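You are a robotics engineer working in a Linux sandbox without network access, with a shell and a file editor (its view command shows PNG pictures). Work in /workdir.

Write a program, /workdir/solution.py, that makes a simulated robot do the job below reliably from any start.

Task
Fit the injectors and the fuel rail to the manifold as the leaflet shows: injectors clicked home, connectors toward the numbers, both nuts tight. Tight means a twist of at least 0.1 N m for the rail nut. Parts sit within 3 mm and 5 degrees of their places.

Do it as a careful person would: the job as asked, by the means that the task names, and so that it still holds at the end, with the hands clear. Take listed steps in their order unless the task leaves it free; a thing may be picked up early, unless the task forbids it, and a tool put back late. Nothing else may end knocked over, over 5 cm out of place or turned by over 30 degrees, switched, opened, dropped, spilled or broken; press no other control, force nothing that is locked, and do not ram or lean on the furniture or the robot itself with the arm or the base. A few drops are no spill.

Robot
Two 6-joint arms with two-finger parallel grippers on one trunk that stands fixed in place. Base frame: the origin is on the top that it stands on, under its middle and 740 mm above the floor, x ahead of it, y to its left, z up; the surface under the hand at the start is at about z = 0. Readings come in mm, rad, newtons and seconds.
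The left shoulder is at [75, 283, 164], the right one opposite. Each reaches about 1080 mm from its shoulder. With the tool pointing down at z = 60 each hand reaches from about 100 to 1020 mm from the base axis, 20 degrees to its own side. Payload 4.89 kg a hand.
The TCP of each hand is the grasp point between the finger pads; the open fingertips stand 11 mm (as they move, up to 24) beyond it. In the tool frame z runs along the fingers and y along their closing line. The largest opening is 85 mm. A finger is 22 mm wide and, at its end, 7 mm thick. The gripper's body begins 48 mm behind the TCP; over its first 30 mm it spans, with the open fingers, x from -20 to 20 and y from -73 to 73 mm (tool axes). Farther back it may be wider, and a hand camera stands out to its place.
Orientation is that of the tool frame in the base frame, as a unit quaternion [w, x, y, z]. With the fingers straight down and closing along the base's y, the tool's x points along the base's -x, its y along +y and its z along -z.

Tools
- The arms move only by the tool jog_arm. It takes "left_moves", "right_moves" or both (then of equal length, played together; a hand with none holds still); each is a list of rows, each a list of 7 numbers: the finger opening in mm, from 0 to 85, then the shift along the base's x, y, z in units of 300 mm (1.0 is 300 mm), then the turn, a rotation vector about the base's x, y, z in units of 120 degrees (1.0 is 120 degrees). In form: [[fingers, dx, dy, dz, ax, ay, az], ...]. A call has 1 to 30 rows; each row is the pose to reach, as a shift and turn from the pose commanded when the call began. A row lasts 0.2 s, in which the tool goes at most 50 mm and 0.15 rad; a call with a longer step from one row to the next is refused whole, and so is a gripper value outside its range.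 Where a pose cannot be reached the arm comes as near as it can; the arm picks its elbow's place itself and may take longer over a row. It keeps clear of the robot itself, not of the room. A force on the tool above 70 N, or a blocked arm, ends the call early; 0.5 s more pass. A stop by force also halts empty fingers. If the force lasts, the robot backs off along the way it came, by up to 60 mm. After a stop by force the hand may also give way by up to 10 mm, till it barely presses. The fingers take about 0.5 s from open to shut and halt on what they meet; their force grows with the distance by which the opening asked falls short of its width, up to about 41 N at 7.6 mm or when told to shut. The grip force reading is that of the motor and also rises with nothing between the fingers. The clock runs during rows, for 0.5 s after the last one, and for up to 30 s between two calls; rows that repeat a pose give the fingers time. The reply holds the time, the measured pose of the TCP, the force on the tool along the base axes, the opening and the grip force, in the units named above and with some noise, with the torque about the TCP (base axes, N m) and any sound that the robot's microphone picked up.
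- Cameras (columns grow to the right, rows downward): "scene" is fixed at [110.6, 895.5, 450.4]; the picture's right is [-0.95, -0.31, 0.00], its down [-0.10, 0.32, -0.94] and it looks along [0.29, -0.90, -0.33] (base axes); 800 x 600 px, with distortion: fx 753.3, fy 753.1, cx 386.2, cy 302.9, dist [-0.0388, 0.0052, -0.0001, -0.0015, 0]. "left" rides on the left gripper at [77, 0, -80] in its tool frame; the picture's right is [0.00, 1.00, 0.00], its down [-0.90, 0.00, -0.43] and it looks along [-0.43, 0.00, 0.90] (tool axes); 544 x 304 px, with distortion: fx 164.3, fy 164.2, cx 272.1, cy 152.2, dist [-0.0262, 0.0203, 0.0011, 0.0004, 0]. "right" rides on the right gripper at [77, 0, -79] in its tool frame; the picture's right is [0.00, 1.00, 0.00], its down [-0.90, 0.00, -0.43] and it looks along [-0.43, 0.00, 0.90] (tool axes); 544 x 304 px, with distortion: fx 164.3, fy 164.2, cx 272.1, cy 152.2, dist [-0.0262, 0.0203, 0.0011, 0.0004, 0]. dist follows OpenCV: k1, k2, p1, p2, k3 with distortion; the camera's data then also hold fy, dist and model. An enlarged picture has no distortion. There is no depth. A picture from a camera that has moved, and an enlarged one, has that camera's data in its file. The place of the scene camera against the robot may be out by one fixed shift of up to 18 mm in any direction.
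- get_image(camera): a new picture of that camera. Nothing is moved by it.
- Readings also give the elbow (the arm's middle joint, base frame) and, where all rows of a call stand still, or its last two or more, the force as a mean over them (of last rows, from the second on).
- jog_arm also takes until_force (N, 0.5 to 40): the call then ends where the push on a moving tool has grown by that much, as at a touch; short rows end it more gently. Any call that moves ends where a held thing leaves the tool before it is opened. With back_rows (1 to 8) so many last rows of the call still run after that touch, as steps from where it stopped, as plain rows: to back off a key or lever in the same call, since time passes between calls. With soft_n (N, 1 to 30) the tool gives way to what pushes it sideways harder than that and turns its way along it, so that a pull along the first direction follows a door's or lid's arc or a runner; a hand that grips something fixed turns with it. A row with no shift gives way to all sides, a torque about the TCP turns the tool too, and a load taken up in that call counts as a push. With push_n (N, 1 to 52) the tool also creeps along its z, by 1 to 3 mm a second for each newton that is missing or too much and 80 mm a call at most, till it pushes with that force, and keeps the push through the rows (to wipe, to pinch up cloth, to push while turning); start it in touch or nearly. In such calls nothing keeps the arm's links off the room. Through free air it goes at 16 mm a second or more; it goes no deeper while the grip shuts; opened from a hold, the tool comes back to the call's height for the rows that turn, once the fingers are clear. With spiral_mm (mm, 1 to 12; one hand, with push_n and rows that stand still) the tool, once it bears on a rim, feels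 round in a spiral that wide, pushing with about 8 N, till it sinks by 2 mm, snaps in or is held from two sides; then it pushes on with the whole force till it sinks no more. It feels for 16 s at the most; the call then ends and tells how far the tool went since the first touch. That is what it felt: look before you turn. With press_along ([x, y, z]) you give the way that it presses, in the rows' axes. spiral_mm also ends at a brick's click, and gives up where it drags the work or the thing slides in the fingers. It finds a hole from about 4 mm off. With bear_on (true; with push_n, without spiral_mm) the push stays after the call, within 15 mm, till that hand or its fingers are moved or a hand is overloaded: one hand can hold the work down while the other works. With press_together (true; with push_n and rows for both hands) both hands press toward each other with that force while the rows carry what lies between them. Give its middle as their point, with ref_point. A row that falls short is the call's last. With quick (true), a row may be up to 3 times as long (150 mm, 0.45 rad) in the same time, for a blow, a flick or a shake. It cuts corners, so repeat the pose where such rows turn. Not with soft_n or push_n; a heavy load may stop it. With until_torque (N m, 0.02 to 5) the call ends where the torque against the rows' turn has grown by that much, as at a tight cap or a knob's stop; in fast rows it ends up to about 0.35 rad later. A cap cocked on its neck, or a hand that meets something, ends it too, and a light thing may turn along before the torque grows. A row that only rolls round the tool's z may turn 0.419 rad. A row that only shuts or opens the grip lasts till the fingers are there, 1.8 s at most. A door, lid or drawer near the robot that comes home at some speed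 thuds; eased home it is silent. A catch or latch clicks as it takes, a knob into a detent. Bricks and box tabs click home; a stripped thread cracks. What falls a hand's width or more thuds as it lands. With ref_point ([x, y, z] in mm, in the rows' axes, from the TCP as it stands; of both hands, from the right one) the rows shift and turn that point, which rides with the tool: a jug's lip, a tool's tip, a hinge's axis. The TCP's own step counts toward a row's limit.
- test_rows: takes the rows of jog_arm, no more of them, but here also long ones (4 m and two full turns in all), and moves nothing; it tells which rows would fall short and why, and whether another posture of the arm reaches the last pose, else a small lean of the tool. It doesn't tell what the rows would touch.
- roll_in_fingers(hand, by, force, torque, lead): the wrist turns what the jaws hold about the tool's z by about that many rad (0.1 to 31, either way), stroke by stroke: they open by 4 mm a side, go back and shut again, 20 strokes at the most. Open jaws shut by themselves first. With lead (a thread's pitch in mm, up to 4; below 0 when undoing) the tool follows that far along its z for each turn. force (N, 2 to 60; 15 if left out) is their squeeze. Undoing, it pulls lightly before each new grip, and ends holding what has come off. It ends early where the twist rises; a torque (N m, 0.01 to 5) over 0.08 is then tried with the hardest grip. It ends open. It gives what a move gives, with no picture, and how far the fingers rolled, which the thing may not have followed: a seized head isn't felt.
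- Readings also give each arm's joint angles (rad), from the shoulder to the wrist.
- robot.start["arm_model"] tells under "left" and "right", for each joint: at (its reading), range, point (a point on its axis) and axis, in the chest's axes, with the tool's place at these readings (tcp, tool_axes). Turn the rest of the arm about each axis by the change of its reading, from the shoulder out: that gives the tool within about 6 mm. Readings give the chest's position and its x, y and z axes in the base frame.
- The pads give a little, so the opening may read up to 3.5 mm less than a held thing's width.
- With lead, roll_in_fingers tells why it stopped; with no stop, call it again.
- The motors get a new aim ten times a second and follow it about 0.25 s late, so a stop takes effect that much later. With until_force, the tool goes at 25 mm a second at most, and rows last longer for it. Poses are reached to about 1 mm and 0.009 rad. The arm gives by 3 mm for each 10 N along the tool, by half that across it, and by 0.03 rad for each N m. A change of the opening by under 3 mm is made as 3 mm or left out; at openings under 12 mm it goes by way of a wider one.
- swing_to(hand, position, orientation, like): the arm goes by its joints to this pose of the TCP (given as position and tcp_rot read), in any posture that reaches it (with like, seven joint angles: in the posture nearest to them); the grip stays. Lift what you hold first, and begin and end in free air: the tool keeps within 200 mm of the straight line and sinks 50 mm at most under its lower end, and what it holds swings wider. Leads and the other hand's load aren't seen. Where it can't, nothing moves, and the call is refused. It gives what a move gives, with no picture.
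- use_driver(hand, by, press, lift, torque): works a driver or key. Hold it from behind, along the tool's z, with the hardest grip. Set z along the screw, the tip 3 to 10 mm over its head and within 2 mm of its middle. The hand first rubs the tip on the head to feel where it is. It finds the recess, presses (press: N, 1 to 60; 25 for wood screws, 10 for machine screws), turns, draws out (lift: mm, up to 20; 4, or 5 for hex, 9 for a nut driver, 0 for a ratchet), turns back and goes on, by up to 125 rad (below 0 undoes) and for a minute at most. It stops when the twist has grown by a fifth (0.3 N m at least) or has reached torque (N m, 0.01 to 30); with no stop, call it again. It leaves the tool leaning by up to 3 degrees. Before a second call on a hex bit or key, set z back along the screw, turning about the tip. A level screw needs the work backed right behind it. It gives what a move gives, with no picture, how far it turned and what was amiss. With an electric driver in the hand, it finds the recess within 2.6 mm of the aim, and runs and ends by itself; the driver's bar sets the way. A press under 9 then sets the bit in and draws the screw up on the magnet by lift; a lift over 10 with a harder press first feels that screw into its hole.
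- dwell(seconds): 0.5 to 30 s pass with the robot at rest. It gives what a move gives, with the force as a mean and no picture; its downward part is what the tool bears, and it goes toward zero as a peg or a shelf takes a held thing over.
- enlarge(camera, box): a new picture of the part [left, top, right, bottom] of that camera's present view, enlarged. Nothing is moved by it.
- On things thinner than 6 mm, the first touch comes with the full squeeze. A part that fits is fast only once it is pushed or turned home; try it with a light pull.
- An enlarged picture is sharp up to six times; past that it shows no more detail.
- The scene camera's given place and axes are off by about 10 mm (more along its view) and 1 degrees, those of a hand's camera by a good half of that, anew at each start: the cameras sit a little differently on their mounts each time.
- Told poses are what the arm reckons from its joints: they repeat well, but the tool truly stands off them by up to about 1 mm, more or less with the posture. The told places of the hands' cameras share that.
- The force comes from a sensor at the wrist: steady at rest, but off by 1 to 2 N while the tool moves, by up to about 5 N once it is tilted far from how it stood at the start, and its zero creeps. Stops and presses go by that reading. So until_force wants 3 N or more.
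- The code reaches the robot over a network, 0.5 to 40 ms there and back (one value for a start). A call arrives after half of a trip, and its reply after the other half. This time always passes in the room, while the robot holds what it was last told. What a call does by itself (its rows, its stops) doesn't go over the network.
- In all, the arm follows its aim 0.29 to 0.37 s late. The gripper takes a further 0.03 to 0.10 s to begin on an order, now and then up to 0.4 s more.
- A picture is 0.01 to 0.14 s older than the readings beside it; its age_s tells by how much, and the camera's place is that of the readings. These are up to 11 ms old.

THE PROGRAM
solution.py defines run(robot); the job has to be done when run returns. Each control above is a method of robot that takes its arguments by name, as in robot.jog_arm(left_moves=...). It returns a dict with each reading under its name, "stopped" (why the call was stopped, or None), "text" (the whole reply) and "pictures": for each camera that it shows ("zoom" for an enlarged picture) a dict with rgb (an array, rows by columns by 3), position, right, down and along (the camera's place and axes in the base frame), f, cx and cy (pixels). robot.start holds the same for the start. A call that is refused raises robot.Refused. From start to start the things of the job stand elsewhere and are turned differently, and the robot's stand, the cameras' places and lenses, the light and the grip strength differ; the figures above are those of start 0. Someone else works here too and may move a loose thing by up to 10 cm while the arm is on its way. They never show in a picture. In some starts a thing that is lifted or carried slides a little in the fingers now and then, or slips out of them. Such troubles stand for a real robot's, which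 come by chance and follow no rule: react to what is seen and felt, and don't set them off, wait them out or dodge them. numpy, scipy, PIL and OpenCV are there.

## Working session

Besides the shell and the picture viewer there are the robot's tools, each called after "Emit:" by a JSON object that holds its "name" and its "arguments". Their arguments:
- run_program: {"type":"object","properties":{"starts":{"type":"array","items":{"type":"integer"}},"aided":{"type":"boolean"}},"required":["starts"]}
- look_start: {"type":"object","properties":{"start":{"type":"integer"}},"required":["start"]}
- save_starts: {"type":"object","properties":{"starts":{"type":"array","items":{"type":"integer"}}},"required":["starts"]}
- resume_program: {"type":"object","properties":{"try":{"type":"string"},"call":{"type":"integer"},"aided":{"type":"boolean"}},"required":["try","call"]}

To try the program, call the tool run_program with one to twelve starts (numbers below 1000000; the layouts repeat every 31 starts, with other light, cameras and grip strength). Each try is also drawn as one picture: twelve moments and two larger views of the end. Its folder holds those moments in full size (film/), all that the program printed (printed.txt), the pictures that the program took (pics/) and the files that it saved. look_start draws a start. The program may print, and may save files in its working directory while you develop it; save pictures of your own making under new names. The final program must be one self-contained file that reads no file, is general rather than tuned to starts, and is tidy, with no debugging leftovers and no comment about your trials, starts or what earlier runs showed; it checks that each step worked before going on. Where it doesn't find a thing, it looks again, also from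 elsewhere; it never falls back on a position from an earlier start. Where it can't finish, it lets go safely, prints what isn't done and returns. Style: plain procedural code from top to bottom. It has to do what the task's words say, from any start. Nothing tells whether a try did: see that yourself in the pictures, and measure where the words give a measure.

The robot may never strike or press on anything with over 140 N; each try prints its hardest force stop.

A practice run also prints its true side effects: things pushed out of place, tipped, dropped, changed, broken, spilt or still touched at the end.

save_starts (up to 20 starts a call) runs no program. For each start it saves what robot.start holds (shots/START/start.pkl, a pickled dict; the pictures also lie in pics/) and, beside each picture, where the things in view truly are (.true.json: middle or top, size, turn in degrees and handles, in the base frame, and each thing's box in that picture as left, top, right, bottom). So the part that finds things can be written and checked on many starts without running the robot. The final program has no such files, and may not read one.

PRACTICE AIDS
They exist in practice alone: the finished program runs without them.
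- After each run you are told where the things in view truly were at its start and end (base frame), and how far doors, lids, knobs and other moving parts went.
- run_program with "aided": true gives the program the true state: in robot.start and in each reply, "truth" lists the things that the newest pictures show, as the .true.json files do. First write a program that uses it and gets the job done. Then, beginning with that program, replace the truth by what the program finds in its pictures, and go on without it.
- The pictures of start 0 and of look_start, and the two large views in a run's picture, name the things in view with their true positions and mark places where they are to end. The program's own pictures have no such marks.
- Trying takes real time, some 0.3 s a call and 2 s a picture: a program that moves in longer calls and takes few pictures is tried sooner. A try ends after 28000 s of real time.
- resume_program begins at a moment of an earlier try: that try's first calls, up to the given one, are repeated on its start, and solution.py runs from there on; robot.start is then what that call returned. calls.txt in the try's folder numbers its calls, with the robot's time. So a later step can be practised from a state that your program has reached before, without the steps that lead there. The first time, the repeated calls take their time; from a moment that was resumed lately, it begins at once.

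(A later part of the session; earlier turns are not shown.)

View /workdir/pics/sheet0.png

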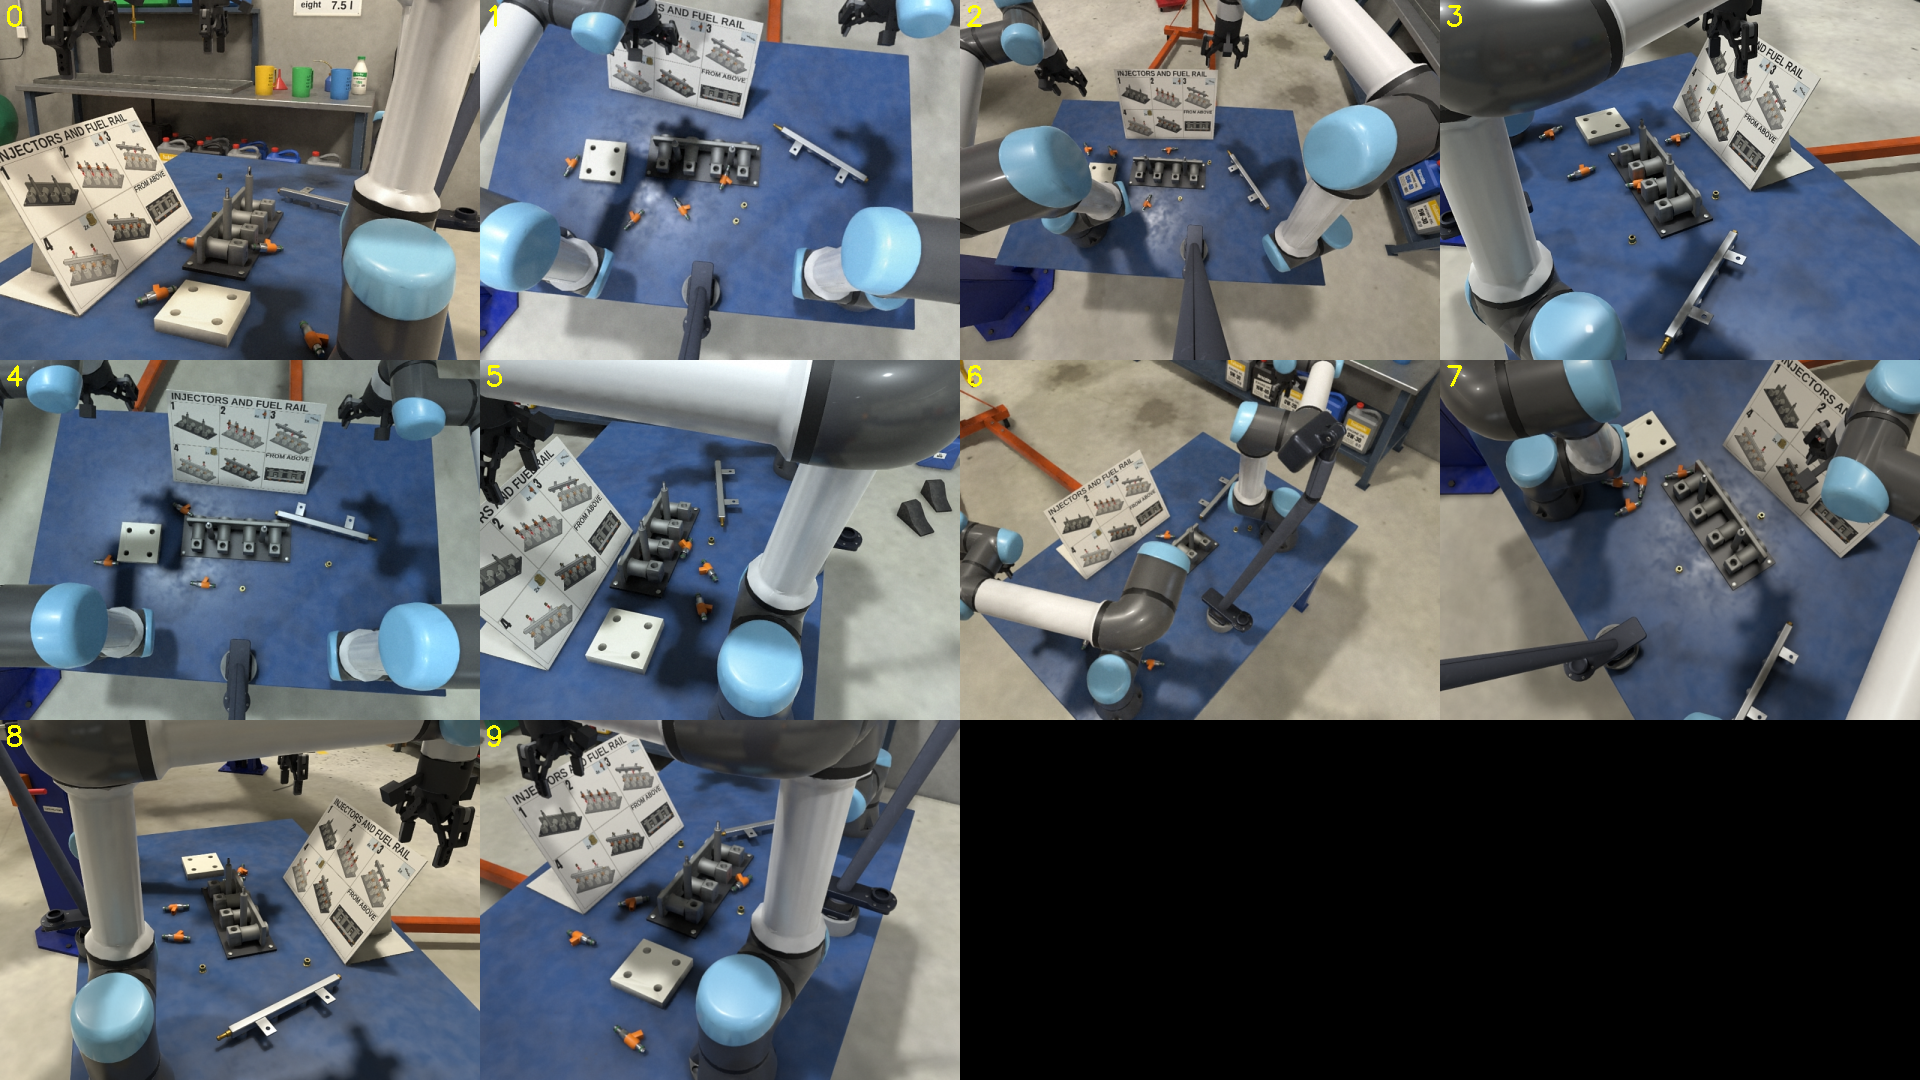

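View /workdir/pics/sheet1.png

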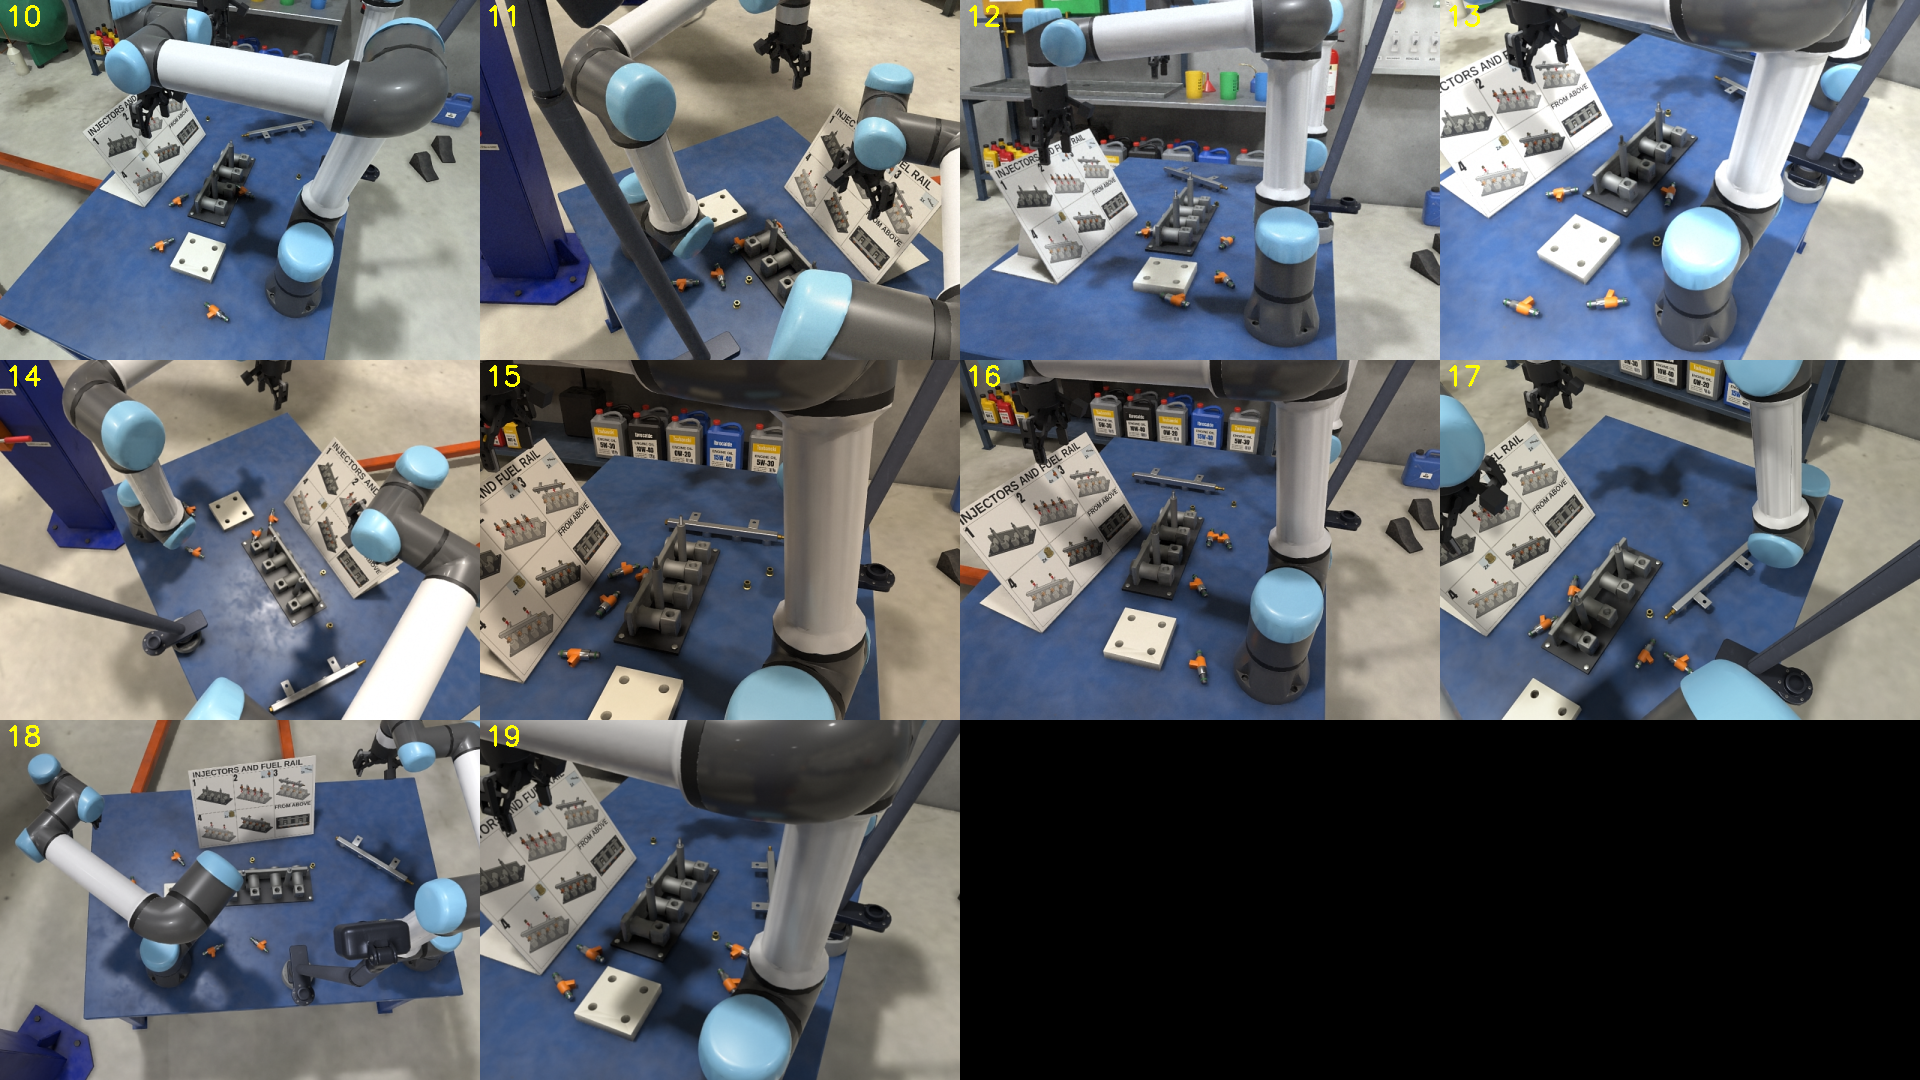

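```bash
cd /workdir; cat > solution.py <<'E'
import numpy as np, pickle, os, time
from scipy.spatial.transform import Rotation as Rot
S={}
def upd(r): S['r']=r; return r
def pose(h):
    r=S['r']; q=r[h+'_tcp_rot']
    return np.array(r[h+'_position'],float), Rot.from_quat([q[1],q[2],q[3],q[0]]).as_matrix()
def move(robot,h,p,R,op=85):
    p0,R0=pose(h); d=np.array(p,float)-p0; w=Rot.from_matrix(R@R0.T).as_rotvec()
    n=int(max(np.linalg.norm(d)/45,np.linalg.norm(w)/0.14))+1
    assert n<=28
    rows=[[op,*(d*k/n/300),*(w*k/n/np.radians(120))] for k in range(1,n+1)]
    rows+=[rows[-1]]
    r=upd(robot.jog_arm(**{h+'_moves':[[float(x) for x in q] for q in rows]}))
    print(h,p,'->',r[h+'_position'],r['stopped'],list(r['pictures']) if 'pictures' in r else None, r['t'])
    return r
DOWN=np.diag([-1.,1,-1])
def ori(yaw=0,pitch=0): return Rot.from_euler('z',yaw,degrees=True).as_matrix()@Rot.from_euler('y',pitch,degrees=True).as_matrix()@DOWN
def run(robot):
    print(os.getcwd(), os.listdir('.'), __file__ if '__file__' in globals() else None)
    upd(robot.start)
    print(robot.start.get('truth'))
    r=move(robot,'right',[400,-350,330],ori())
    print(r['text'])
    print({k:v for k,v in r.items() if k not in('text','pictures')})
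    move(robot,'left',[380,178,260],ori(0,-30))
    for box in ([136,76,408,228],[180,60,270,150],):
        r=robot.enlarge(camera='left',box=box); print(r['text']); z=r['pictures']['zoom']; print({k:(v if k!='rgb' else v.shape) for k,v in z.items()})
    move(robot,'left',[380,40,220],ori(0,25))
    r=robot.get_image(camera='left'); print(r['text'])
    for box in ([136,76,408,228],[0,0,544,304]):
        r=robot.enlarge(camera='left',box=box); print(r['text']); z=r['pictures']['zoom']; print({k:(v if k!='rgb' else v.shape) for k,v in z.items()})
    move(robot,'left',[250,40,150],ori(0,-15))
    for box in ([136,76,408,228],[136,20,408,172]):
        r=robot.enlarge(camera='left',box=box)
    for box in ([0,180,330,530],[280,260,500,480]):
        r=robot.enlarge(camera='scene',box=box); z=r['pictures']['zoom']; print({k:(v if k!='rgb' else v.shape) for k,v in z.items()})
E
```

```text
(no output)
```

Emit:
{"name": "run_program", "arguments": {"starts": [0], "aided": true}}

```text
start 0: the program ran to its end; ended at 8 s after 13 calls; force stops 0; side effects: none; picture: runs/003_start0/film.png
truly, at the start (base frame, mm): fuel rail middle [186.0, -211.0, 17.0], turned 163.0 degrees; orange injector middle [451.0, 99.0, 13.0], turned 21.0 degrees; orange injector middle [437.0, 299.0, 9.0], turned -36.0 degrees; orange injector middle [153.0, 325.0, 9.0], turned -148.0 degrees; orange injector middle [298.0, 72.0, 15.0], turned -169.0 degrees; rail nut middle [553.0, -346.0, 7.0], turned 148.0 degrees; rail nut middle [461.0, -59.0, 7.0], turned -126.0 degrees; fuel rail leaflet middle [612.0, 178.0, 133.0], turned -92.0 degrees
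truly, at the end (base frame, mm): fuel rail middle [186.0, -211.0, 17.0], turned 163.0 degrees; orange injector middle [451.0, 99.0, 13.0], turned 21.0 degrees; orange injector middle [437.0, 299.0, 9.0], turned -36.0 degrees; orange injector middle [153.0, 325.0, 9.0], turned -148.0 degrees; orange injector middle [298.0, 72.0, 15.0], turned -169.0 degrees; rail nut middle [553.0, -346.0, 7.0], turned 148.0 degrees; rail nut middle [461.0, -59.0, 7.0], turned -126.0 degrees; fuel rail leaflet middle [612.0, 178.0, 133.0], turned -92.0 degrees
 -148.0, 'tilt': 90, 'foot_top_z': [-2.0, 20.0]}, {'name': 'orange injector', 'centre': [298.0, 72.0, 15.0], 'size': [20.0, 34.0, 76.0], 'yaw': -169.0, 'tilt': 103, 'foot_top_z': [-5.0, 36.0]}, {'name': 'rail nut', 'centre': [553.0, -346.0, 7.0], 'size': [18.0, 18.0, 14.0], 'yaw': 148.0, 'tilt': 0, 'foot_top_z': [0.0, 14.0]}, {'name': 'rail nut', 'centre': [461.0, -59.0, 7.0], 'size': [18.0, 18.0, 14.0], 'yaw': -126.0, 'tilt': 0, 'foot_top_z': [0.0, 14.0]}, {'name': 'fuel rail leaflet', 'centre': [612.0, 178.0, 133.0], 'size': [420.0, 193.0, 265.0], 'yaw': -92.0, 'tilt': 0, 'foot_top_z': [0.0, 265.0]}]}
left [380, 178, 260] -> [380.0, 178.8, 260.1] None [] 4.0
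1.98 times; it has an f, cx and cy of its own
{'position': array([273.7, 179.4, 290. ]), 'right': array([3.e-03, 1.e+00, 5.e-04]), 'down': array([ 0.5637, -0.0022,  0.8259]), 'along': array([ 0.8259, -0.0022, -0.5638]), 'f': 325.9, 'cx': 272.4, 'cy': 154.4, 'age_s': 0.045, 'rgb': (307, 544, 3)}
3.37 times; it has an f, cx and cy of its own
{'position': array([273.7, 179.4, 290.1]), 'right': array([3.1e-03, 1.0e+00, 5.0e-04]), 'down': array([ 0.5638, -0.0022,  0.8258]), 'along': array([ 0.8258, -0.0023, -0.5639]), 'f': 553.8, 'cx': 432.2, 'cy': 314.4, 'age_s': 0.018, 'rgb': (307, 544, 3)}
left [380, 40, 220] -> [379.6, 39.6, 220.1] None [] 6.3
taken
1.98 times; it has an f, cx and cy of its own
{'position': array([343.2,  39.9, 324.4]), 'right': array([-5.0e-04,  1.0e+00,  3.5e-03]), 'down': array([1.00e+00, 4.00e-04, 1.04e-02]), 'along': array([ 0.0104,  0.0035, -1.    ]), 'f': 325.9, 'cx': 272.4, 'cy': 154.4, 'age_s': 0.019, 'rgb': (307, 544, 3)}
1.00 times; it has an f, cx and cy of its own
{'position': array([343.3,  39.9, 324.4]), 'right': array([-6.0e-04,  1.0e+00,  3.4e-03]), 'down': array([1.00e+00, 5.00e-04, 1.04e-02]), 'along': array([ 0.0104,  0.0034, -1.    ]), 'f': 164.7, 'cx': 272.3, 'cy': 154.1, 'age_s': 0.026, 'rgb': (307, 544, 3)}
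left [250, 40, 150] -> [250.1, 40.2, 150.3] None [] 8.3
{'position': array([110.6, 895.5, 450.4]), 'right': array([-0.9522, -0.3054,  0.    ]), 'down': array([-0.1016,  0.3168, -0.943 ]), 'along': array([ 0.288 , -0.898 , -0.3327]), 'f': 1280.2, 'cx': 722.6, 'cy': 210.8, 'age_s': 0.023, 'rgb': (602, 800, 3)}
{'position': array([110.6, 895.5, 450.4]), 'right': array([-0.9522, -0.3054,  0.    ]), 'down': array([-0.1016,  0.3168, -0.943 ]), 'along': array([ 0.288 , -0.898 , -0.3327]), 'f': 2053.3, 'cx': 389.1, 'cy': 116.9, 'age_s': 0.039, 'rgb': (602, 800, 3)}
```

```bash
cd /workdir; ls -R runs/003_start0; cut -c1-700 runs/003_start0/printed.txt | head -40; cat runs/003_start0/calls.txt
```

```text
runs/003_start0:
calls.txt
film
film.png
pics
printed.txt
solution.py

runs/003_start0/film:
00_0s.png
01_0s.png
02_0s.png
03_6s.png
04_6s.png
05_6s.png
06_6s.png
07_6s.png
08_6s.png
09_8s.png
10_8s.png
11_8s.png

runs/003_start0/pics:
000_left.json
000_left.png
000_right.json
000_right.png
000_scene.json
000_scene.png
003_zoom.json
003_zoom.png
004_zoom.json
004_zoom.png
007_left.json
007_left.png
008_zoom.json
008_zoom.png
009_zoom.json
009_zoom.png
011_zoom.json
011_zoom.png
012_zoom.json
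012_zoom.png
013_zoom.json
013_zoom.png
014_zoom.json
014_zoom.png
/workdir/runs/003_start0 ['.link', 'solution.py', 'printed.txt', 'pics'] solution.py
[{'name': 'fuel rail', 'centre': [186.0, -211.0, 17.0], 'size': [314.0, 61.0, 34.0], 'yaw': 163.0, 'tilt': 0, 'foot_top_z': [0.0, 34.0]}, {'name': 'orange injector', 'centre': [451.0, 99.0, 13.0], 'size': [20.0, 34.0, 76.0], 'yaw': 21.0, 'tilt': 82, 'foot_top_z': [-4.0, 30.0]}, {'name': 'orange injector', 'centre': [437.0, 299.0, 9.0], 'size': [20.0, 34.0, 76.0], 'yaw': -36.0, 'tilt': 90, 'foot_top_z': [-2.0, 20.0]}, {'name': 'orange injector', 'centre': [153.0, 325.0, 9.0], 'size': [20.0, 34.0, 76.0], 'yaw': -148.0, 'tilt': 90, 'foot_top_z': [-2.0, 20.0]}, {'name': 'orange injector', 'centre': [298.0, 72.0, 15.0], 'size': [20.0, 34.0, 76.0], 'yaw': -169.0, 'tilt': 103, 'foot_top_z': [-5.0, 
right [400, -350, 330] -> [400.2, -350.0, 329.8] None [] 1.9
t: 1.9
left_position: [504.0, 334.8, 392.6]
left_tcp_rot: [0.0, 0.0, 1.0, 0.0]
left_ft_force: [-0.2, -0.1, 0.1]
left_moment: [0.01, -0.03, 0.0]
left_opening: 85.2
left_grip_force: 0.0
left_joint angles: [-0.112, -0.134, 0.0, 1.58, 1.445, 1.571, -0.112]
left_elbow: [4.0, 406.9, 585.0]
right_position: [400.2, -350.0, 329.8]
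right_tcp_rot: [0.0, 0.0, 1.0, 0.001]
right_ft_force: [0.2, -0.1, 0.3]
right_moment: [0.01, 0.03, 0.0]
right_opening: 85.2
right_grip_force: 0.0
right_joint angles: [-0.194, -0.414, 0.0, 1.937, 1.522, 1.569, -0.194]
right_elbow: [-107.0, -379.9, 553.0]
right joints allow a turn about the tool's z of: [3.142, -2.793]
chest position: [-0.0, 0.0, 163.9]
chest axes: [[1.0, -0.0001, 0.0], [0.0001, 1.0, 0.0], [0.0, 0.0, 1.0]]
{'stopped': None, 't': 1.9, 'left_position': [504.0, 334.8, 392.6], 'left_tcp_rot': [0.0, 0.0, 1.0, 0.0], 'left_ft_force': [-0.2, -0.1, 0.1], 'left_moment': [0.01, -0.03, 0.0], 'left_opening': 85.2, 'left_grip_force': 0.0, 'left_joint angles': [-0.112, -0.134, 0.0, 1.58, 1.445, 1.571, -0.112], 'left_elbow': [4.0, 406.9, 585.0], 'right_position': [400.2, -350.0, 329.8], 'right_tcp_rot': [0.0, 0.0, 1.0, 0.001], 'right_ft_force': [0.2, -0.1, 0.3], 'right_moment': [0.01, 0.03, 0.0], 'right_opening': 85.2, 'right_grip_force': 0.0, 'right_joint angles': [-0.194, -0.414, 0.0, 1.937, 1.522, 1.569, -0.194], 'right_elbow': [-107.0, -379.9, 553.0], "right joints allow a turn about the tool's z of": [3.
left [380, 178, 260] -> [380.0, 178.8, 260.1] None [] 4.0
1.98 times; it has an f, cx and cy of its own
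{'position': array([273.7, 179.4, 290. ]), 'right': array([3.e-03, 1.e+00, 5.e-04]), 'down': array([ 0.5637, -0.0022,  0.8259]), 'along': array([ 0.8259, -0.0022, -0.5638]), 'f': 325.9, 'cx': 272.4, 'cy': 154.4, 'age_s': 0.045, 'rgb': (307, 544, 3)}
3.37 times; it has an f, cx and cy of its own
{'position': array([273.7, 179.4, 290.1]), 'right': array([3.1e-03, 1.0e+00, 5.0e-04]), 'down': array([ 0.5638, -0.0022,  0.8258]), 'along': array([ 0.8258, -0.0023, -0.5639]), 'f': 553.8, 'cx': 432.2, 'cy': 314.4, 'age_s': 0.018, 'rgb': (307, 544, 3)}
left [380, 40, 220] -> [379.6, 39.6, 220.1] None [] 6.3
taken
1.98 times; it has an f, cx and cy of its own
{'position': array([343.2,  39.9, 324.4]), 'right': array([-5.0e-04,  1.0e+00,  3.5e-03]), 'down': array([1.00e+00, 4.00e-04, 1.04e-02]), 'along': array([ 0.0104,  0.0035, -1.    ]), 'f': 325.9, 'cx': 272.4, 'cy': 154.4, 'age_s': 0.019, 'rgb': (307, 544, 3)}
1.00 times; it has an f, cx and cy of its own
{'position': array([343.3,  39.9, 324.4]), 'right': array([-6.0e-04,  1.0e+00,  3.4e-03]), 'down': array([1.00e+00, 5.00e-04, 1.04e-02]), 'along': array([ 0.0104,  0.0034, -1.    ]), 'f': 164.7, 'cx': 272.3, 'cy': 154.1, 'age_s': 0.026, 'rgb': (307, 544, 3)}
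left [250, 40, 150] -> [250.1, 40.2, 150.3] None [] 8.3
{'position': array([110.6, 895.5, 450.4]), 'right': array([-0.9522, -0.3054,  0.    ]), 'down': array([-0.1016,  0.3168, -0.943 ]), 'along': array([ 0.288 , -0.898 , -0.3327]), 'f': 1280.2, 'cx': 722.6, 'cy': 210.8, 'age_s': 0.023, 'rgb': (602, 800, 3)}
{'position': array([110.6, 895.5, 450.4]), 'right': array([-0.9522, -0.3054,  0.    ]), 'down': array([-0.1016,  0.3168, -0.943 ]), 'along': array([ 0.288 , -0.898 , -0.3327]), 'f': 2053.3, 'cx': 389.1, 'cy': 116.9, 'age_s': 0.039, 'rgb': (602, 800, 3)}
1 1.9 s jog_arm
2 4.0 s jog_arm
3 4.0 s enlarge
4 4.0 s enlarge
5 6.3 s jog_arm
6 6.3 s get_image
7 6.4 s enlarge
8 6.4 s enlarge
9 8.3 s jog_arm
10 8.3 s enlarge
11 8.3 s enlarge
12 8.4 s enlarge
13 8.4 s enlarge
```

```bash
cd /workdir; cat > dev/mont.py <<'E'
import sys, cv2, numpy as np
# usage: mont.py out cols scale files...
out=sys.argv[1]; cols=int(sys.argv[2]); sc=float(sys.argv[3]); fs=sys.argv[4:]
ims=[cv2.imread(f) for f in fs]
ims=[cv2.resize(i,None,fx=sc,fy=sc,interpolation=cv2.INTER_CUBIC if sc>1 else cv2.INTER_AREA) for i in ims]
H=max(i.shape[0] for i in ims); W=max(i.shape[1] for i in ims)
rows=(len(ims)+cols-1)//cols
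o=np.zeros((rows*H,cols*W,3),np.uint8)
for k,(i,f) in enumerate(zip(ims,fs)):
    r,c=divmod(k,cols); o[r*H:r*H+i.shape[0],c*W:c*W+i.shape[1]]=i
    cv2.putText(o,f.split('/')[-1][:-4],(c*W+3,r*H+14),0,0.45,(0,255,255),1)
cv2.imwrite(out,o)
E
P=runs/003_start0/pics; python3 dev/mont.py pics/a.png 2 1.5 $P/003_zoom.png $P/007_left.png $P/008_zoom.png $P/011_zoom.png;  python3 dev/mont.py pics/b.png 2 1 $P/013_zoom.png $P/014_zoom.png
```

```text
(no output)
```

View /workdir/pics/a.png

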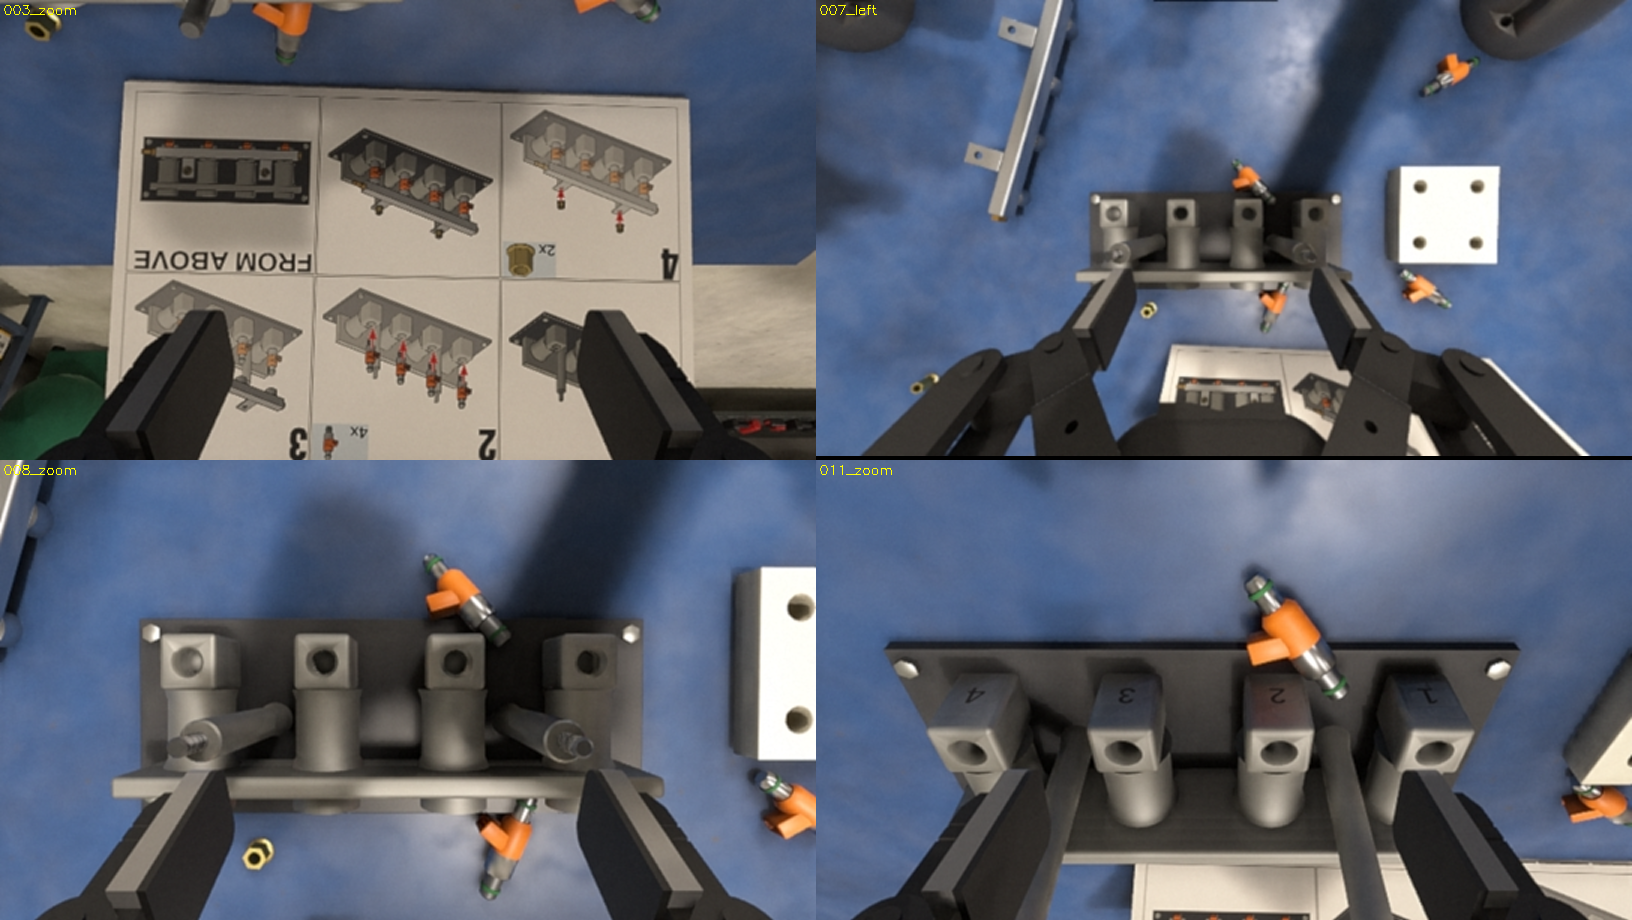

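View /workdir/pics/b.png

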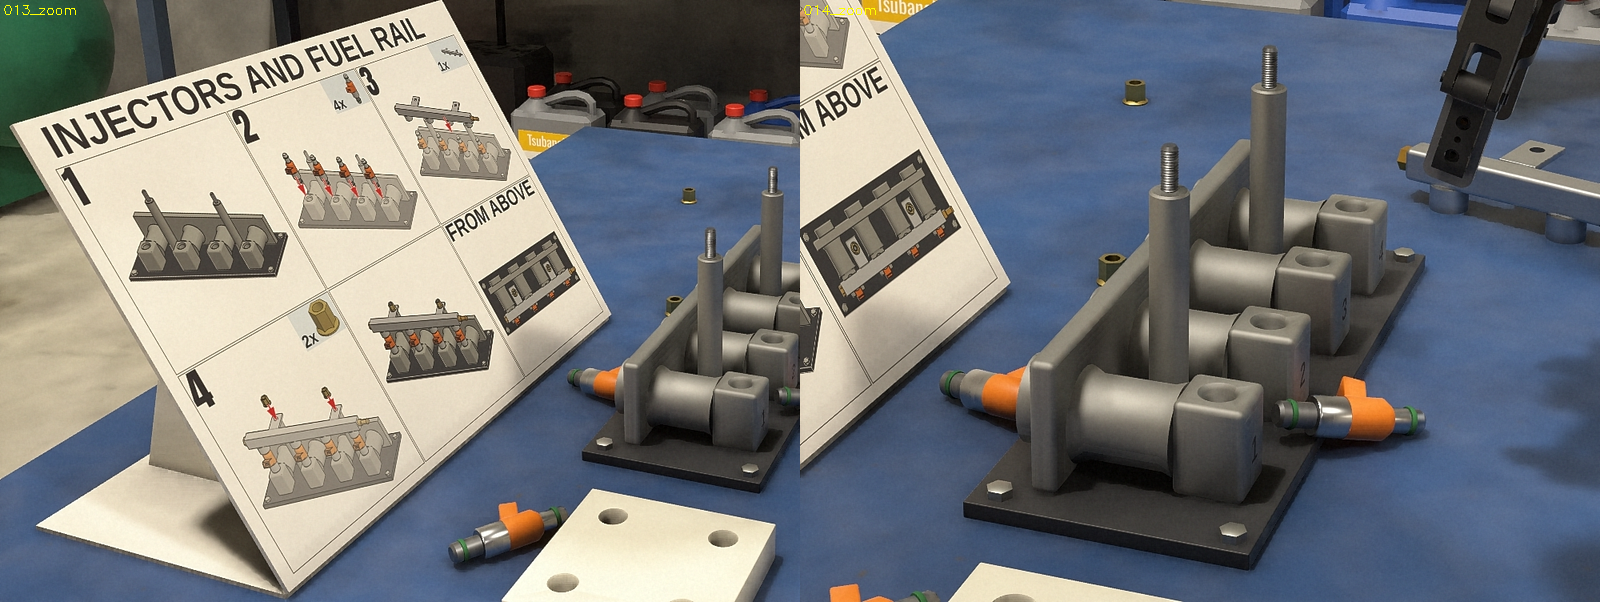

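```bash
cd /workdir; cat > dev/lib.py <<'E'
import numpy as np, pickle, os, time
from scipy.spatial.transform import Rotation as Rot
S={'n':0}
def upd(r):
    if 'left_position' in r: S['r']=r
    return r
def pose(h):
    r=S['r']; q=r[h+'_tcp_rot']
    return np.array(r[h+'_position'],float), Rot.from_quat([q[1],q[2],q[3],q[0]]).as_matrix()
def move(robot,h,p,R,op=85,step=45,**kw):
    while True:
        p0,R0=pose(h); d=np.array(p,float)-p0; w=Rot.from_matrix(R@R0.T).as_rotvec()
        n=int(max(np.linalg.norm(d)/step,np.linalg.norm(w)/0.14))+1
        m=min(n,28)
        rows=[[op,*(d*k/n/300),*(w*k/n/np.radians(120))] for k in range(1,m+1)]
        rows+=[rows[-1]]
        r=upd(robot.jog_arm(**{h+'_moves':[[float(x) for x in q] for q in rows]},**kw))
        if m==n or r['stopped']: break
    print(h,np.round(p,1),'->',r[h+'_position'],r['stopped'],'t',r['t'],'F',r[h+'_ft_force'],'op',r[h+'_opening'],'q',r[h+'_joint angles'], r['text'].split('chest axes')[-1].split('\n',1)[1:] )
    return r
DOWN=np.diag([-1.,1,-1])
def ori(yaw=0,pitch=0,roll=0): return Rot.from_euler('z',yaw,degrees=True).as_matrix()@Rot.from_euler('y',pitch,degrees=True).as_matrix()@Rot.from_euler('x',roll,degrees=True).as_matrix()@DOWN
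CAM=np.array([77.,0,-80]); CAX=np.array([[0,1,0],[-0.902,0,-0.431],[-0.431,0,0.902]])
def zoom(robot,h,target,width,tag):
    p,R=pose(h); v=CAX@(R.T@(np.array(target,float)-p)-CAM)
    u=272+164.3*v[0]/v[2]; w=152+164.3*v[1]/v[2]; hw=max(164.3*width/2/v[2],45); hh=hw*304/544
    u=np.clip(u,hw,544-hw); w=np.clip(w,hh,304-hh)
    r=robot.enlarge(camera=h,box=[float(u-hw),float(w-hh),float(u+hw),float(w+hh)])
    save(r['pictures']['zoom'],h,tag,r)
def full(robot,h,tag):
    r=robot.get_image(camera=h); save(r['pictures'][h],h,tag,r)
def save(z,h,tag,r):
    z=dict(z); z['hand']=h; z['tag']=tag; z['read']={k:v for k,v in S['r'].items() if k not in('pictures','text')}; z['keys']=list(r); z['truth']=r.get('truth')
    S['n']+=1; pickle.dump(z,open(f"v{S['n']:03d}_{tag}.pkl",'wb'))
def look(robot,h,target,dist,yaw,pitch,width,tag,ray=-12,op=85,roll=0):
    R=ori(yaw,pitch,roll); a=np.radians(ray)
    d=R@np.array([np.sin(a),0,np.cos(a)])
    p=np.array(target,float)-d*dist-R@CAM
    move(robot,h,p,R,op); zoom(robot,h,target,width,tag)
E
cat > solution.py <<'E'
import sys; sys.path.insert(0,'/workdir/dev')
from lib import *
def run(robot):
    upd(robot.start); t0=time.time()
    move(robot,'right',[400,-350,350],ori())
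    rack=[337,307,25]
    for dist,yaw,pitch in [(260,0,0),(260,70,0),(260,140,0),(200,70,20),(350,0,10),(260,-70,0),(260,-140,0),(200,-70,20),(200,0,-20)]:
        look(robot,'left',rack,dist,yaw,pitch,300,'rack')
    print('real',time.time()-t0)
    move(robot,'left',[400,200,330],ori())
    M=[365,40,60]
    for dist,yaw,pitch in [(300,0,12),(300,0,-25),(300,60,-15),(300,-60,-15),(300,0,40)]:
        look(robot,'left',M,dist,yaw,pitch,380,'man')
    move(robot,'left',[350,200,280],ori(0,-30))
    move(robot,'left',[420,178,230],ori(0,-45))
    for tg in ([590,178,190],[590,40,190],[545,310,70],[545,178,70],[545,40,70]):
        zoom(robot,'left',tg,200,'leaf')
    move(robot,'left',[380,300,250],ori(0,0))
    I=[437,299,9]
    for dist,yaw,pitch,op in [(150,0,12,85),(150,60,-15,85),(150,-60,-15,85)]:
        look(robot,'left',I,dist,yaw,pitch,140,'inj')
    move(robot,'left',[380,400,350],ori(0,0))
    print('real',time.time()-t0)
    Rl=[186,-211,20]
    for dist,yaw,pitch in [(300,0,0),(300,73,12),(260,73,-25),(260,-107,-25),(300,-107,12)]:
        look(robot,'right',Rl,dist,yaw,pitch,400,'rail')
    move(robot,'right',[450,-350,300],ori())
    N=[553,-346,7]
    for dist,yaw,pitch in [(140,0,12),(140,0,-35),(140,90,-35)]:
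        look(robot,'right',N,dist,yaw,pitch,70,'nut')
    move(robot,'right',[450,-350,200],ori())
    for op in (85,40,20,0):
        move(robot,'right',[450,-350,200],ori(),op); move(robot,'right',[450,-350,200],ori(),op); full(robot,'right','fing')
    move(robot,'right',[400,-200,330],ori())
    for dist,yaw,pitch in [(300,0,12),(300,0,-25),(300,60,-15),(300,-60,-15)]:
        look(robot,'right',M,dist,yaw,pitch,380,'man')
    print('real',time.time()-t0)
E
```

```text
(no output)
```

Emit:
{"name": "run_program", "arguments": {"starts": [0], "aided": true}}

```text
start 0: the program ran to its end; ended at 101 s after 84 calls; force stops 0; side effects: none; picture: runs/004_start0/film.png
truly, at the start (base frame, mm): fuel rail middle [186.0, -211.0, 17.0], turned 163.0 degrees; orange injector middle [451.0, 99.0, 13.0], turned 21.0 degrees; orange injector middle [437.0, 299.0, 9.0], turned -36.0 degrees; orange injector middle [153.0, 325.0, 9.0], turned -148.0 degrees; orange injector middle [298.0, 72.0, 15.0], turned -169.0 degrees; rail nut middle [553.0, -346.0, 7.0], turned 148.0 degrees; rail nut middle [461.0, -59.0, 7.0], turned -126.0 degrees; fuel rail leaflet middle [612.0, 178.0, 133.0], turned -92.0 degrees
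truly, at the end (base frame, mm): fuel rail middle [186.0, -211.0, 17.0], turned 163.0 degrees; orange injector middle [451.0, 99.0, 13.0], turned 21.0 degrees; orange injector middle [437.0, 299.0, 9.0], turned -36.0 degrees; orange injector middle [153.0, 325.0, 9.0], turned -148.0 degrees; orange injector middle [298.0, 72.0, 15.0], turned -169.0 degrees; rail nut middle [553.0, -346.0, 7.0], turned 148.0 degrees; rail nut middle [461.0, -59.0, 7.0], turned -126.0 degrees; fuel rail leaflet middle [612.0, 178.0, 133.0], turned -92.0 degrees
 1.607, -3.06] []
right [ 611.7 -346.    52.7] -> [196.5, -175.6, 190.4] None t 71.8 F [0.0, 1.8, -0.5] op 85.2 q [0.6, -0.286, 0.0, 2.168, 1.478, 1.609, -3.063] []
right [ 559.6 -346.    81.1] -> [197.0, -175.3, 190.3] None t 72.8 F [-0.6, 1.7, -0.2] op 85.2 q [0.607, -0.279, 0.0, 2.164, 1.478, 1.618, -3.061] []
right [ 553.  -339.4   81.1] -> [553.1, -340.4, 81.4] None t 76.9 F [0.5, -1.5, -1.1] op 85.2 q [-0.393, 0.236, 0.0, 2.103, 2.077, 1.012, -2.032] []
right [ 450 -350  200] -> [449.3, -349.2, 199.6] None t 80.2 F [-0.3, -0.2, -0.7] op 85.2 q [-0.166, -0.225, 0.0, 2.152, 1.925, 1.571, -0.169] []
right [ 450 -350  200] -> [450.7, -349.9, 199.8] None t 81.2 F [0.4, -0.9, -0.6] op 85.2 q [-0.168, -0.222, 0.0, 2.149, 1.925, 1.571, -0.162] []
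right [ 450 -350  200] -> [449.9, -350.3, 200.6] None t 82.3 F [-0.1, -0.5, -0.2] op 85.2 q [-0.168, -0.225, 0.0, 2.149, 1.923, 1.571, -0.173] []
right [ 450 -350  200] -> [449.8, -350.3, 199.5] None t 83.4 F [0.0, -0.3, -0.2] op 40.0 q [-0.168, -0.223, 0.0, 2.15, 1.927, 1.571, -0.173] []
right [ 450 -350  200] -> [449.4, -349.7, 200.3] None t 84.5 F [-0.3, -0.1, 0.7] op 40.0 q [-0.169, -0.23, 0.0, 2.155, 1.932, 1.567, -0.164] []
right [ 450 -350  200] -> [450.9, -350.2, 200.2] None t 85.6 F [0.2, -0.8, 0.2] op 20.1 q [-0.168, -0.222, 0.0, 2.147, 1.925, 1.571, -0.162] []
right [ 450 -350  200] -> [449.5, -349.7, 200.1] None t 86.7 F [0.5, -0.7, -0.3] op 20.1 q [-0.166, -0.225, 0.0, 2.15, 1.923, 1.571, -0.171] []
right [ 450 -350  200] -> [449.9, -350.4, 199.3] None t 87.8 F [-0.5, -0.1, -0.2] op 0.0 q [-0.168, -0.223, 0.0, 2.152, 1.927, 1.571, -0.173] []
right [ 450 -350  200] -> [450.7, -349.9, 200.3] None t 88.9 F [0.2, -0.1, 0.0] op 0.0 q [-0.169, -0.227, 0.0, 2.154, 1.934, 1.567, -0.164] []
right [ 400 -200  330] -> [399.4, -199.7, 329.7] None t 90.8 F [0.1, -0.7, 0.5] op 84.9 q [0.239, -0.26, 0.0, 1.838, 1.576, 1.574, 0.239] []
right [423.7  40.  265.7] -> [424.0, 40.1, 266.0] None t 92.9 F [-0.9, 0.5, 0.4] op 84.9 q [0.621, 0.284, 0.0, 1.421, 1.527, 1.452, 0.607] []
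right [288.1  40.  259.6] -> [288.0, 40.0, 259.5] None t 94.8 F [1.4, -2.7, 1.0] op 84.9 q [1.019, -0.021, 0.0, 1.943, 2.169, 1.941, 0.97] []
right [344.4   4.4 270. ] -> [344.4, 4.6, 269.8] None t 97.3 F [0.3, -0.9, 0.4] op 84.9 q [0.668, -0.108, 0.0, 1.957, 2.091, 1.477, -0.363] []
right [344.4  75.6 270. ] -> [344.6, 75.2, 270.5] None t 101.2 F [-0.3, -0.9, 0.6] op 84.9 q [0.916, 0.244, 0.0, 1.485, 1.632, 1.813, 1.972] []
real 76.37678098678589
```

```bash
cd /workdir; cut -c1-260 runs/004_start0/printed.txt | head -34; cat > dev/vm.py <<'E'
import sys, cv2, numpy as np, pickle
out=sys.argv[1]; cols=int(sys.argv[2]); sc=float(sys.argv[3]); fs=sys.argv[4:]
ims=[pickle.load(open(f,'rb'))['rgb'][:,:,::-1].copy() for f in fs]
ims=[cv2.resize(i,None,fx=sc,fy=sc,interpolation=cv2.INTER_CUBIC if sc>1 else cv2.INTER_AREA) for i in ims]
H=max(i.shape[0] for i in ims); W=max(i.shape[1] for i in ims)
rows=(len(ims)+cols-1)//cols
o=np.zeros((rows*H,cols*W,3),np.uint8)
for k,(i,f) in enumerate(zip(ims,fs)):
    r,c=divmod(k,cols); o[r*H:r*H+i.shape[0],c*W:c*W+i.shape[1]]=i
    cv2.putText(o,f.split('/')[-1][:-4],(c*W+3,r*H+14),0,0.45,(0,255,255),1)
cv2.imwrite(out,o)
E
R=runs/004_start0; python3 dev/vm.py pics/a.png 3 1 $R/v*rack.pkl $R/v01[0-4]_man.pkl; python3 dev/vm.py pics/b.png 3 1 $R/v*leaf.pkl $R/v*inj.pkl $R/v*rail.pkl $R/v*nut.pkl $R/v*fing.pkl
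```

```text
right [ 400 -350  350] -> [399.7, -349.4, 350.2] None t 1.9 F [0.2, -0.1, -0.3] op 85.2 q [-0.192, -0.412, 0.0, 1.883, 1.471, 1.569, -0.192] []
left [359.9 307.  199.3] -> [360.1, 307.2, 199.2] None t 4.0 F [0.1, 0.1, 0.3] op 85.2 q [-0.072, -0.456, 0.0, 2.297, 1.843, 1.571, -0.072] []
left [344.8 328.6 199.3] -> [344.0, 328.8, 200.0] None t 6.7 F [0.2, -0.5, -0.2] op 85.2 q [-0.157, -0.534, 0.0, 2.332, 1.801, 1.569, 1.063] []
left [319.4 321.7 199.3] -> [320.0, 321.8, 198.8] None t 9.4 F [0.4, 0.1, 0.1] op 85.2 q [-0.147, -0.606, 0.0, 2.363, 1.756, 1.566, 2.3] []
left [361.9 375.4 121.5] -> [361.8, 375.4, 121.7] None t 12.3 F [0.1, -0.2, 0.2] op 85.2 q [-0.517, -0.323, 0.0, 2.403, 1.81, 1.347, 0.67] []
left [386.7 307.  282.6] -> [386.1, 306.5, 282.5] None t 15.0 F [-0.1, -0.1, -0.6] op 85.2 q [-0.054, -0.305, 0.0, 1.957, 1.477, 1.583, -0.051] []
left [344.8 285.4 199.3] -> [345.6, 285.6, 199.1] None t 17.7 F [-0.3, 0.2, 0.3] op 85.2 q [0.002, -0.468, 0.0, 2.302, 1.829, 1.571, -1.218] []
left [319.4 292.3 199.3] -> [319.0, 292.2, 199.2] None t 20.4 F [0.3, -0.2, -0.3] op 85.2 q [-0.026, -0.564, 0.0, 2.344, 1.778, 1.569, -2.471] []
left [361.9 238.6 121.5] -> [362.1, 239.1, 121.4] None t 23.4 F [-0.4, 0.4, -0.4] op 85.2 q [0.34, -0.063, 0.0, 2.22, 1.932, 1.84, -0.852] []
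left [330.7 307.  145.8] -> [330.4, 306.6, 146.2] None t 26.3 F [-0.4, 0.0, -0.1] op 85.2 q [-0.124, -0.749, 0.0, 2.672, 2.267, 1.522, -0.117] []
real 20.02684473991394
left [400 200 330] -> [400.3, 199.8, 329.6] None t 28.2 F [-0.3, -0.1, -0.4] op 85.2 q [0.239, -0.26, 0.0, 1.838, 1.578, 1.574, 0.237] []
left [423.7  40.  265.7] -> [423.5, 39.7, 265.8] None t 29.9 F [0.1, 0.4, -0.4] op 85.2 q [0.501, 0.141, 0.0, 1.593, 1.553, 1.47, 0.49] []
left [288.1  40.  259.6] -> [287.8, 40.6, 260.5] None t 31.8 F [-0.2, 0.0, 0.3] op 85.2 q [0.911, -0.215, 0.0, 2.115, 2.182, 1.915, 0.866] []
left [344.4   4.4 270. ] -> [344.7, 4.4, 269.1] None t 34.3 F [-0.9, 0.5, -0.2] op 85.2 q [0.82, 0.079, 0.0, 1.689, 1.686, 1.817, 1.883] []
left [344.4  75.6 270. ] -> [345.1, 75.7, 269.9] None t 38.2 F [-0.5, -0.8, 0.1] op 85.2 q [0.496, -0.279, 0.0, 2.084, 2.026, 1.433, -0.541] []
left [513.4  40.  214.1] -> [513.2, 40.5, 214.4] None t 41.1 F [0.4, -0.4, -1.3] op 85.2 q [0.37, 0.593, 0.0, 1.117, 1.045, 1.337, 0.291] []
left [350 200 280] -> [349.2, 199.4, 279.4] None t 43.8 F [-0.5, 0.1, 0.3] op 85.2 q [0.412, -0.574, 0.0, 2.349, 2.267, 1.768, 0.361] []
left [420 178 230] -> [420.6, 178.0, 231.3] None t 45.1 F [-1.0, 0.9, 0.5] op 85.2 q [0.452, -0.26, 0.0, 2.484, 2.95, 1.881, 0.332] []
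left [380 300 250] -> [379.2, 300.0, 249.6] None t 47.3 F [0.1, -0.3, -0.7] op 85.2 q [-0.045, -0.424, 0.0, 2.149, 1.728, 1.569, -0.045] []
left [495.7 299.   64.7] -> [496.0, 299.0, 63.6] None t 49.2 F [0.2, 0.1, -0.3] op 85.2 q [-0.024, 0.216, 0.0, 2.072, 2.073, 1.58, -0.024] []
left [450.5 322.4  85.3] -> [450.9, 322.8, 86.0] None t 51.9 F [0.2, -0.1, -0.3] op 85.2 q [0.049, -0.014, 0.0, 2.386, 2.498, 1.806, 1.079] []
left [450.5 275.6  85.3] -> [450.9, 275.4, 85.6] None t 55.8 F [-0.1, -0.1, 0.3] op 85.2 q [-0.126, -0.07, 0.0, 2.431, 2.463, 1.326, -1.157] []
left [380 400 350] -> [379.3, 399.7, 349.6] None t 58.3 F [0.0, -0.1, -0.4] op 85.2 q [-0.363, -0.482, 0.0, 1.922, 1.438, 1.578, -0.368] []
real 44.241347312927246
right [ 200.6 -211.   233.4] -> [200.2, -211.4, 233.0] None t 60.4 F [0.2, -0.5, 0.2] op 85.2 q [0.417, -0.716, 0.0, 2.311, 1.593, 1.571, 0.417] []
right [ 203.2 -154.9  225.7] -> [203.5, -154.9, 225.9] None t 63.3 F [-0.5, -0.7, 0.5] op 85.2 q [0.709, -0.38, 0.0, 2.152, 1.592, 1.679, -0.555] []
right [ 170.5 -261.6  187.7] -> [179.3, -231.3, 198.0] None t 64.8 F [1.0, -0.5, 0.6] op 85.2 q [-0.066, -1.159, 0.0, 2.496, 1.401, 1.311, -1.335] []
right [ 201.5 -160.4  187.7] -> [195.9, -176.6, 190.3] None t 69.1 F [-0.2, 0.9, 0.3] op 85.2 q [0.593, -0.284, 0.0, 2.166, 1.471, 1.606, -3.063] []
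right [ 168.8 -267.1  225.7] -> [195.8, -176.7, 190.4] None t 70.0 F [0.3, 1.4, 0.1] op 85.2 q [0.595, -0.29, 0.0, 2.169, 1.477, 1.607, -3.06] []
right [ 450 -350  300] -> [195.9, -176.8, 191.2] None t 71.0 F [-0.8, 1.2, -0.7] op 85.2 q [0.595, -0.291, 0.0, 2.168, 1.475, 1.607, -3.06] []
right [ 611.7 -346.    52.7] -> [196.5, -175.6, 190.4] None t 71.8 F [0.0, 1.8, -0.5] op 85.2 q [0.6, -0.286, 0.0, 2.168, 1.478, 1.609, -3.063] []
right [ 559.6 -346.    81.1] -> [197.0, -175.3, 190.3] None t 72.8 F [-0.6, 1.7, -0.2] op 85.2 q [0.607, -0.279, 0.0, 2.164, 1.478, 1.618, -3.061] []
right [ 553.  -339.4   81.1] -> [553.1, -340.4, 81.4] None t 76.9 F [0.5, -1.5, -1.1] op 85.2 q [-0.393, 0.236, 0.0, 2.103, 2.077, 1.012, -2.032] []
```

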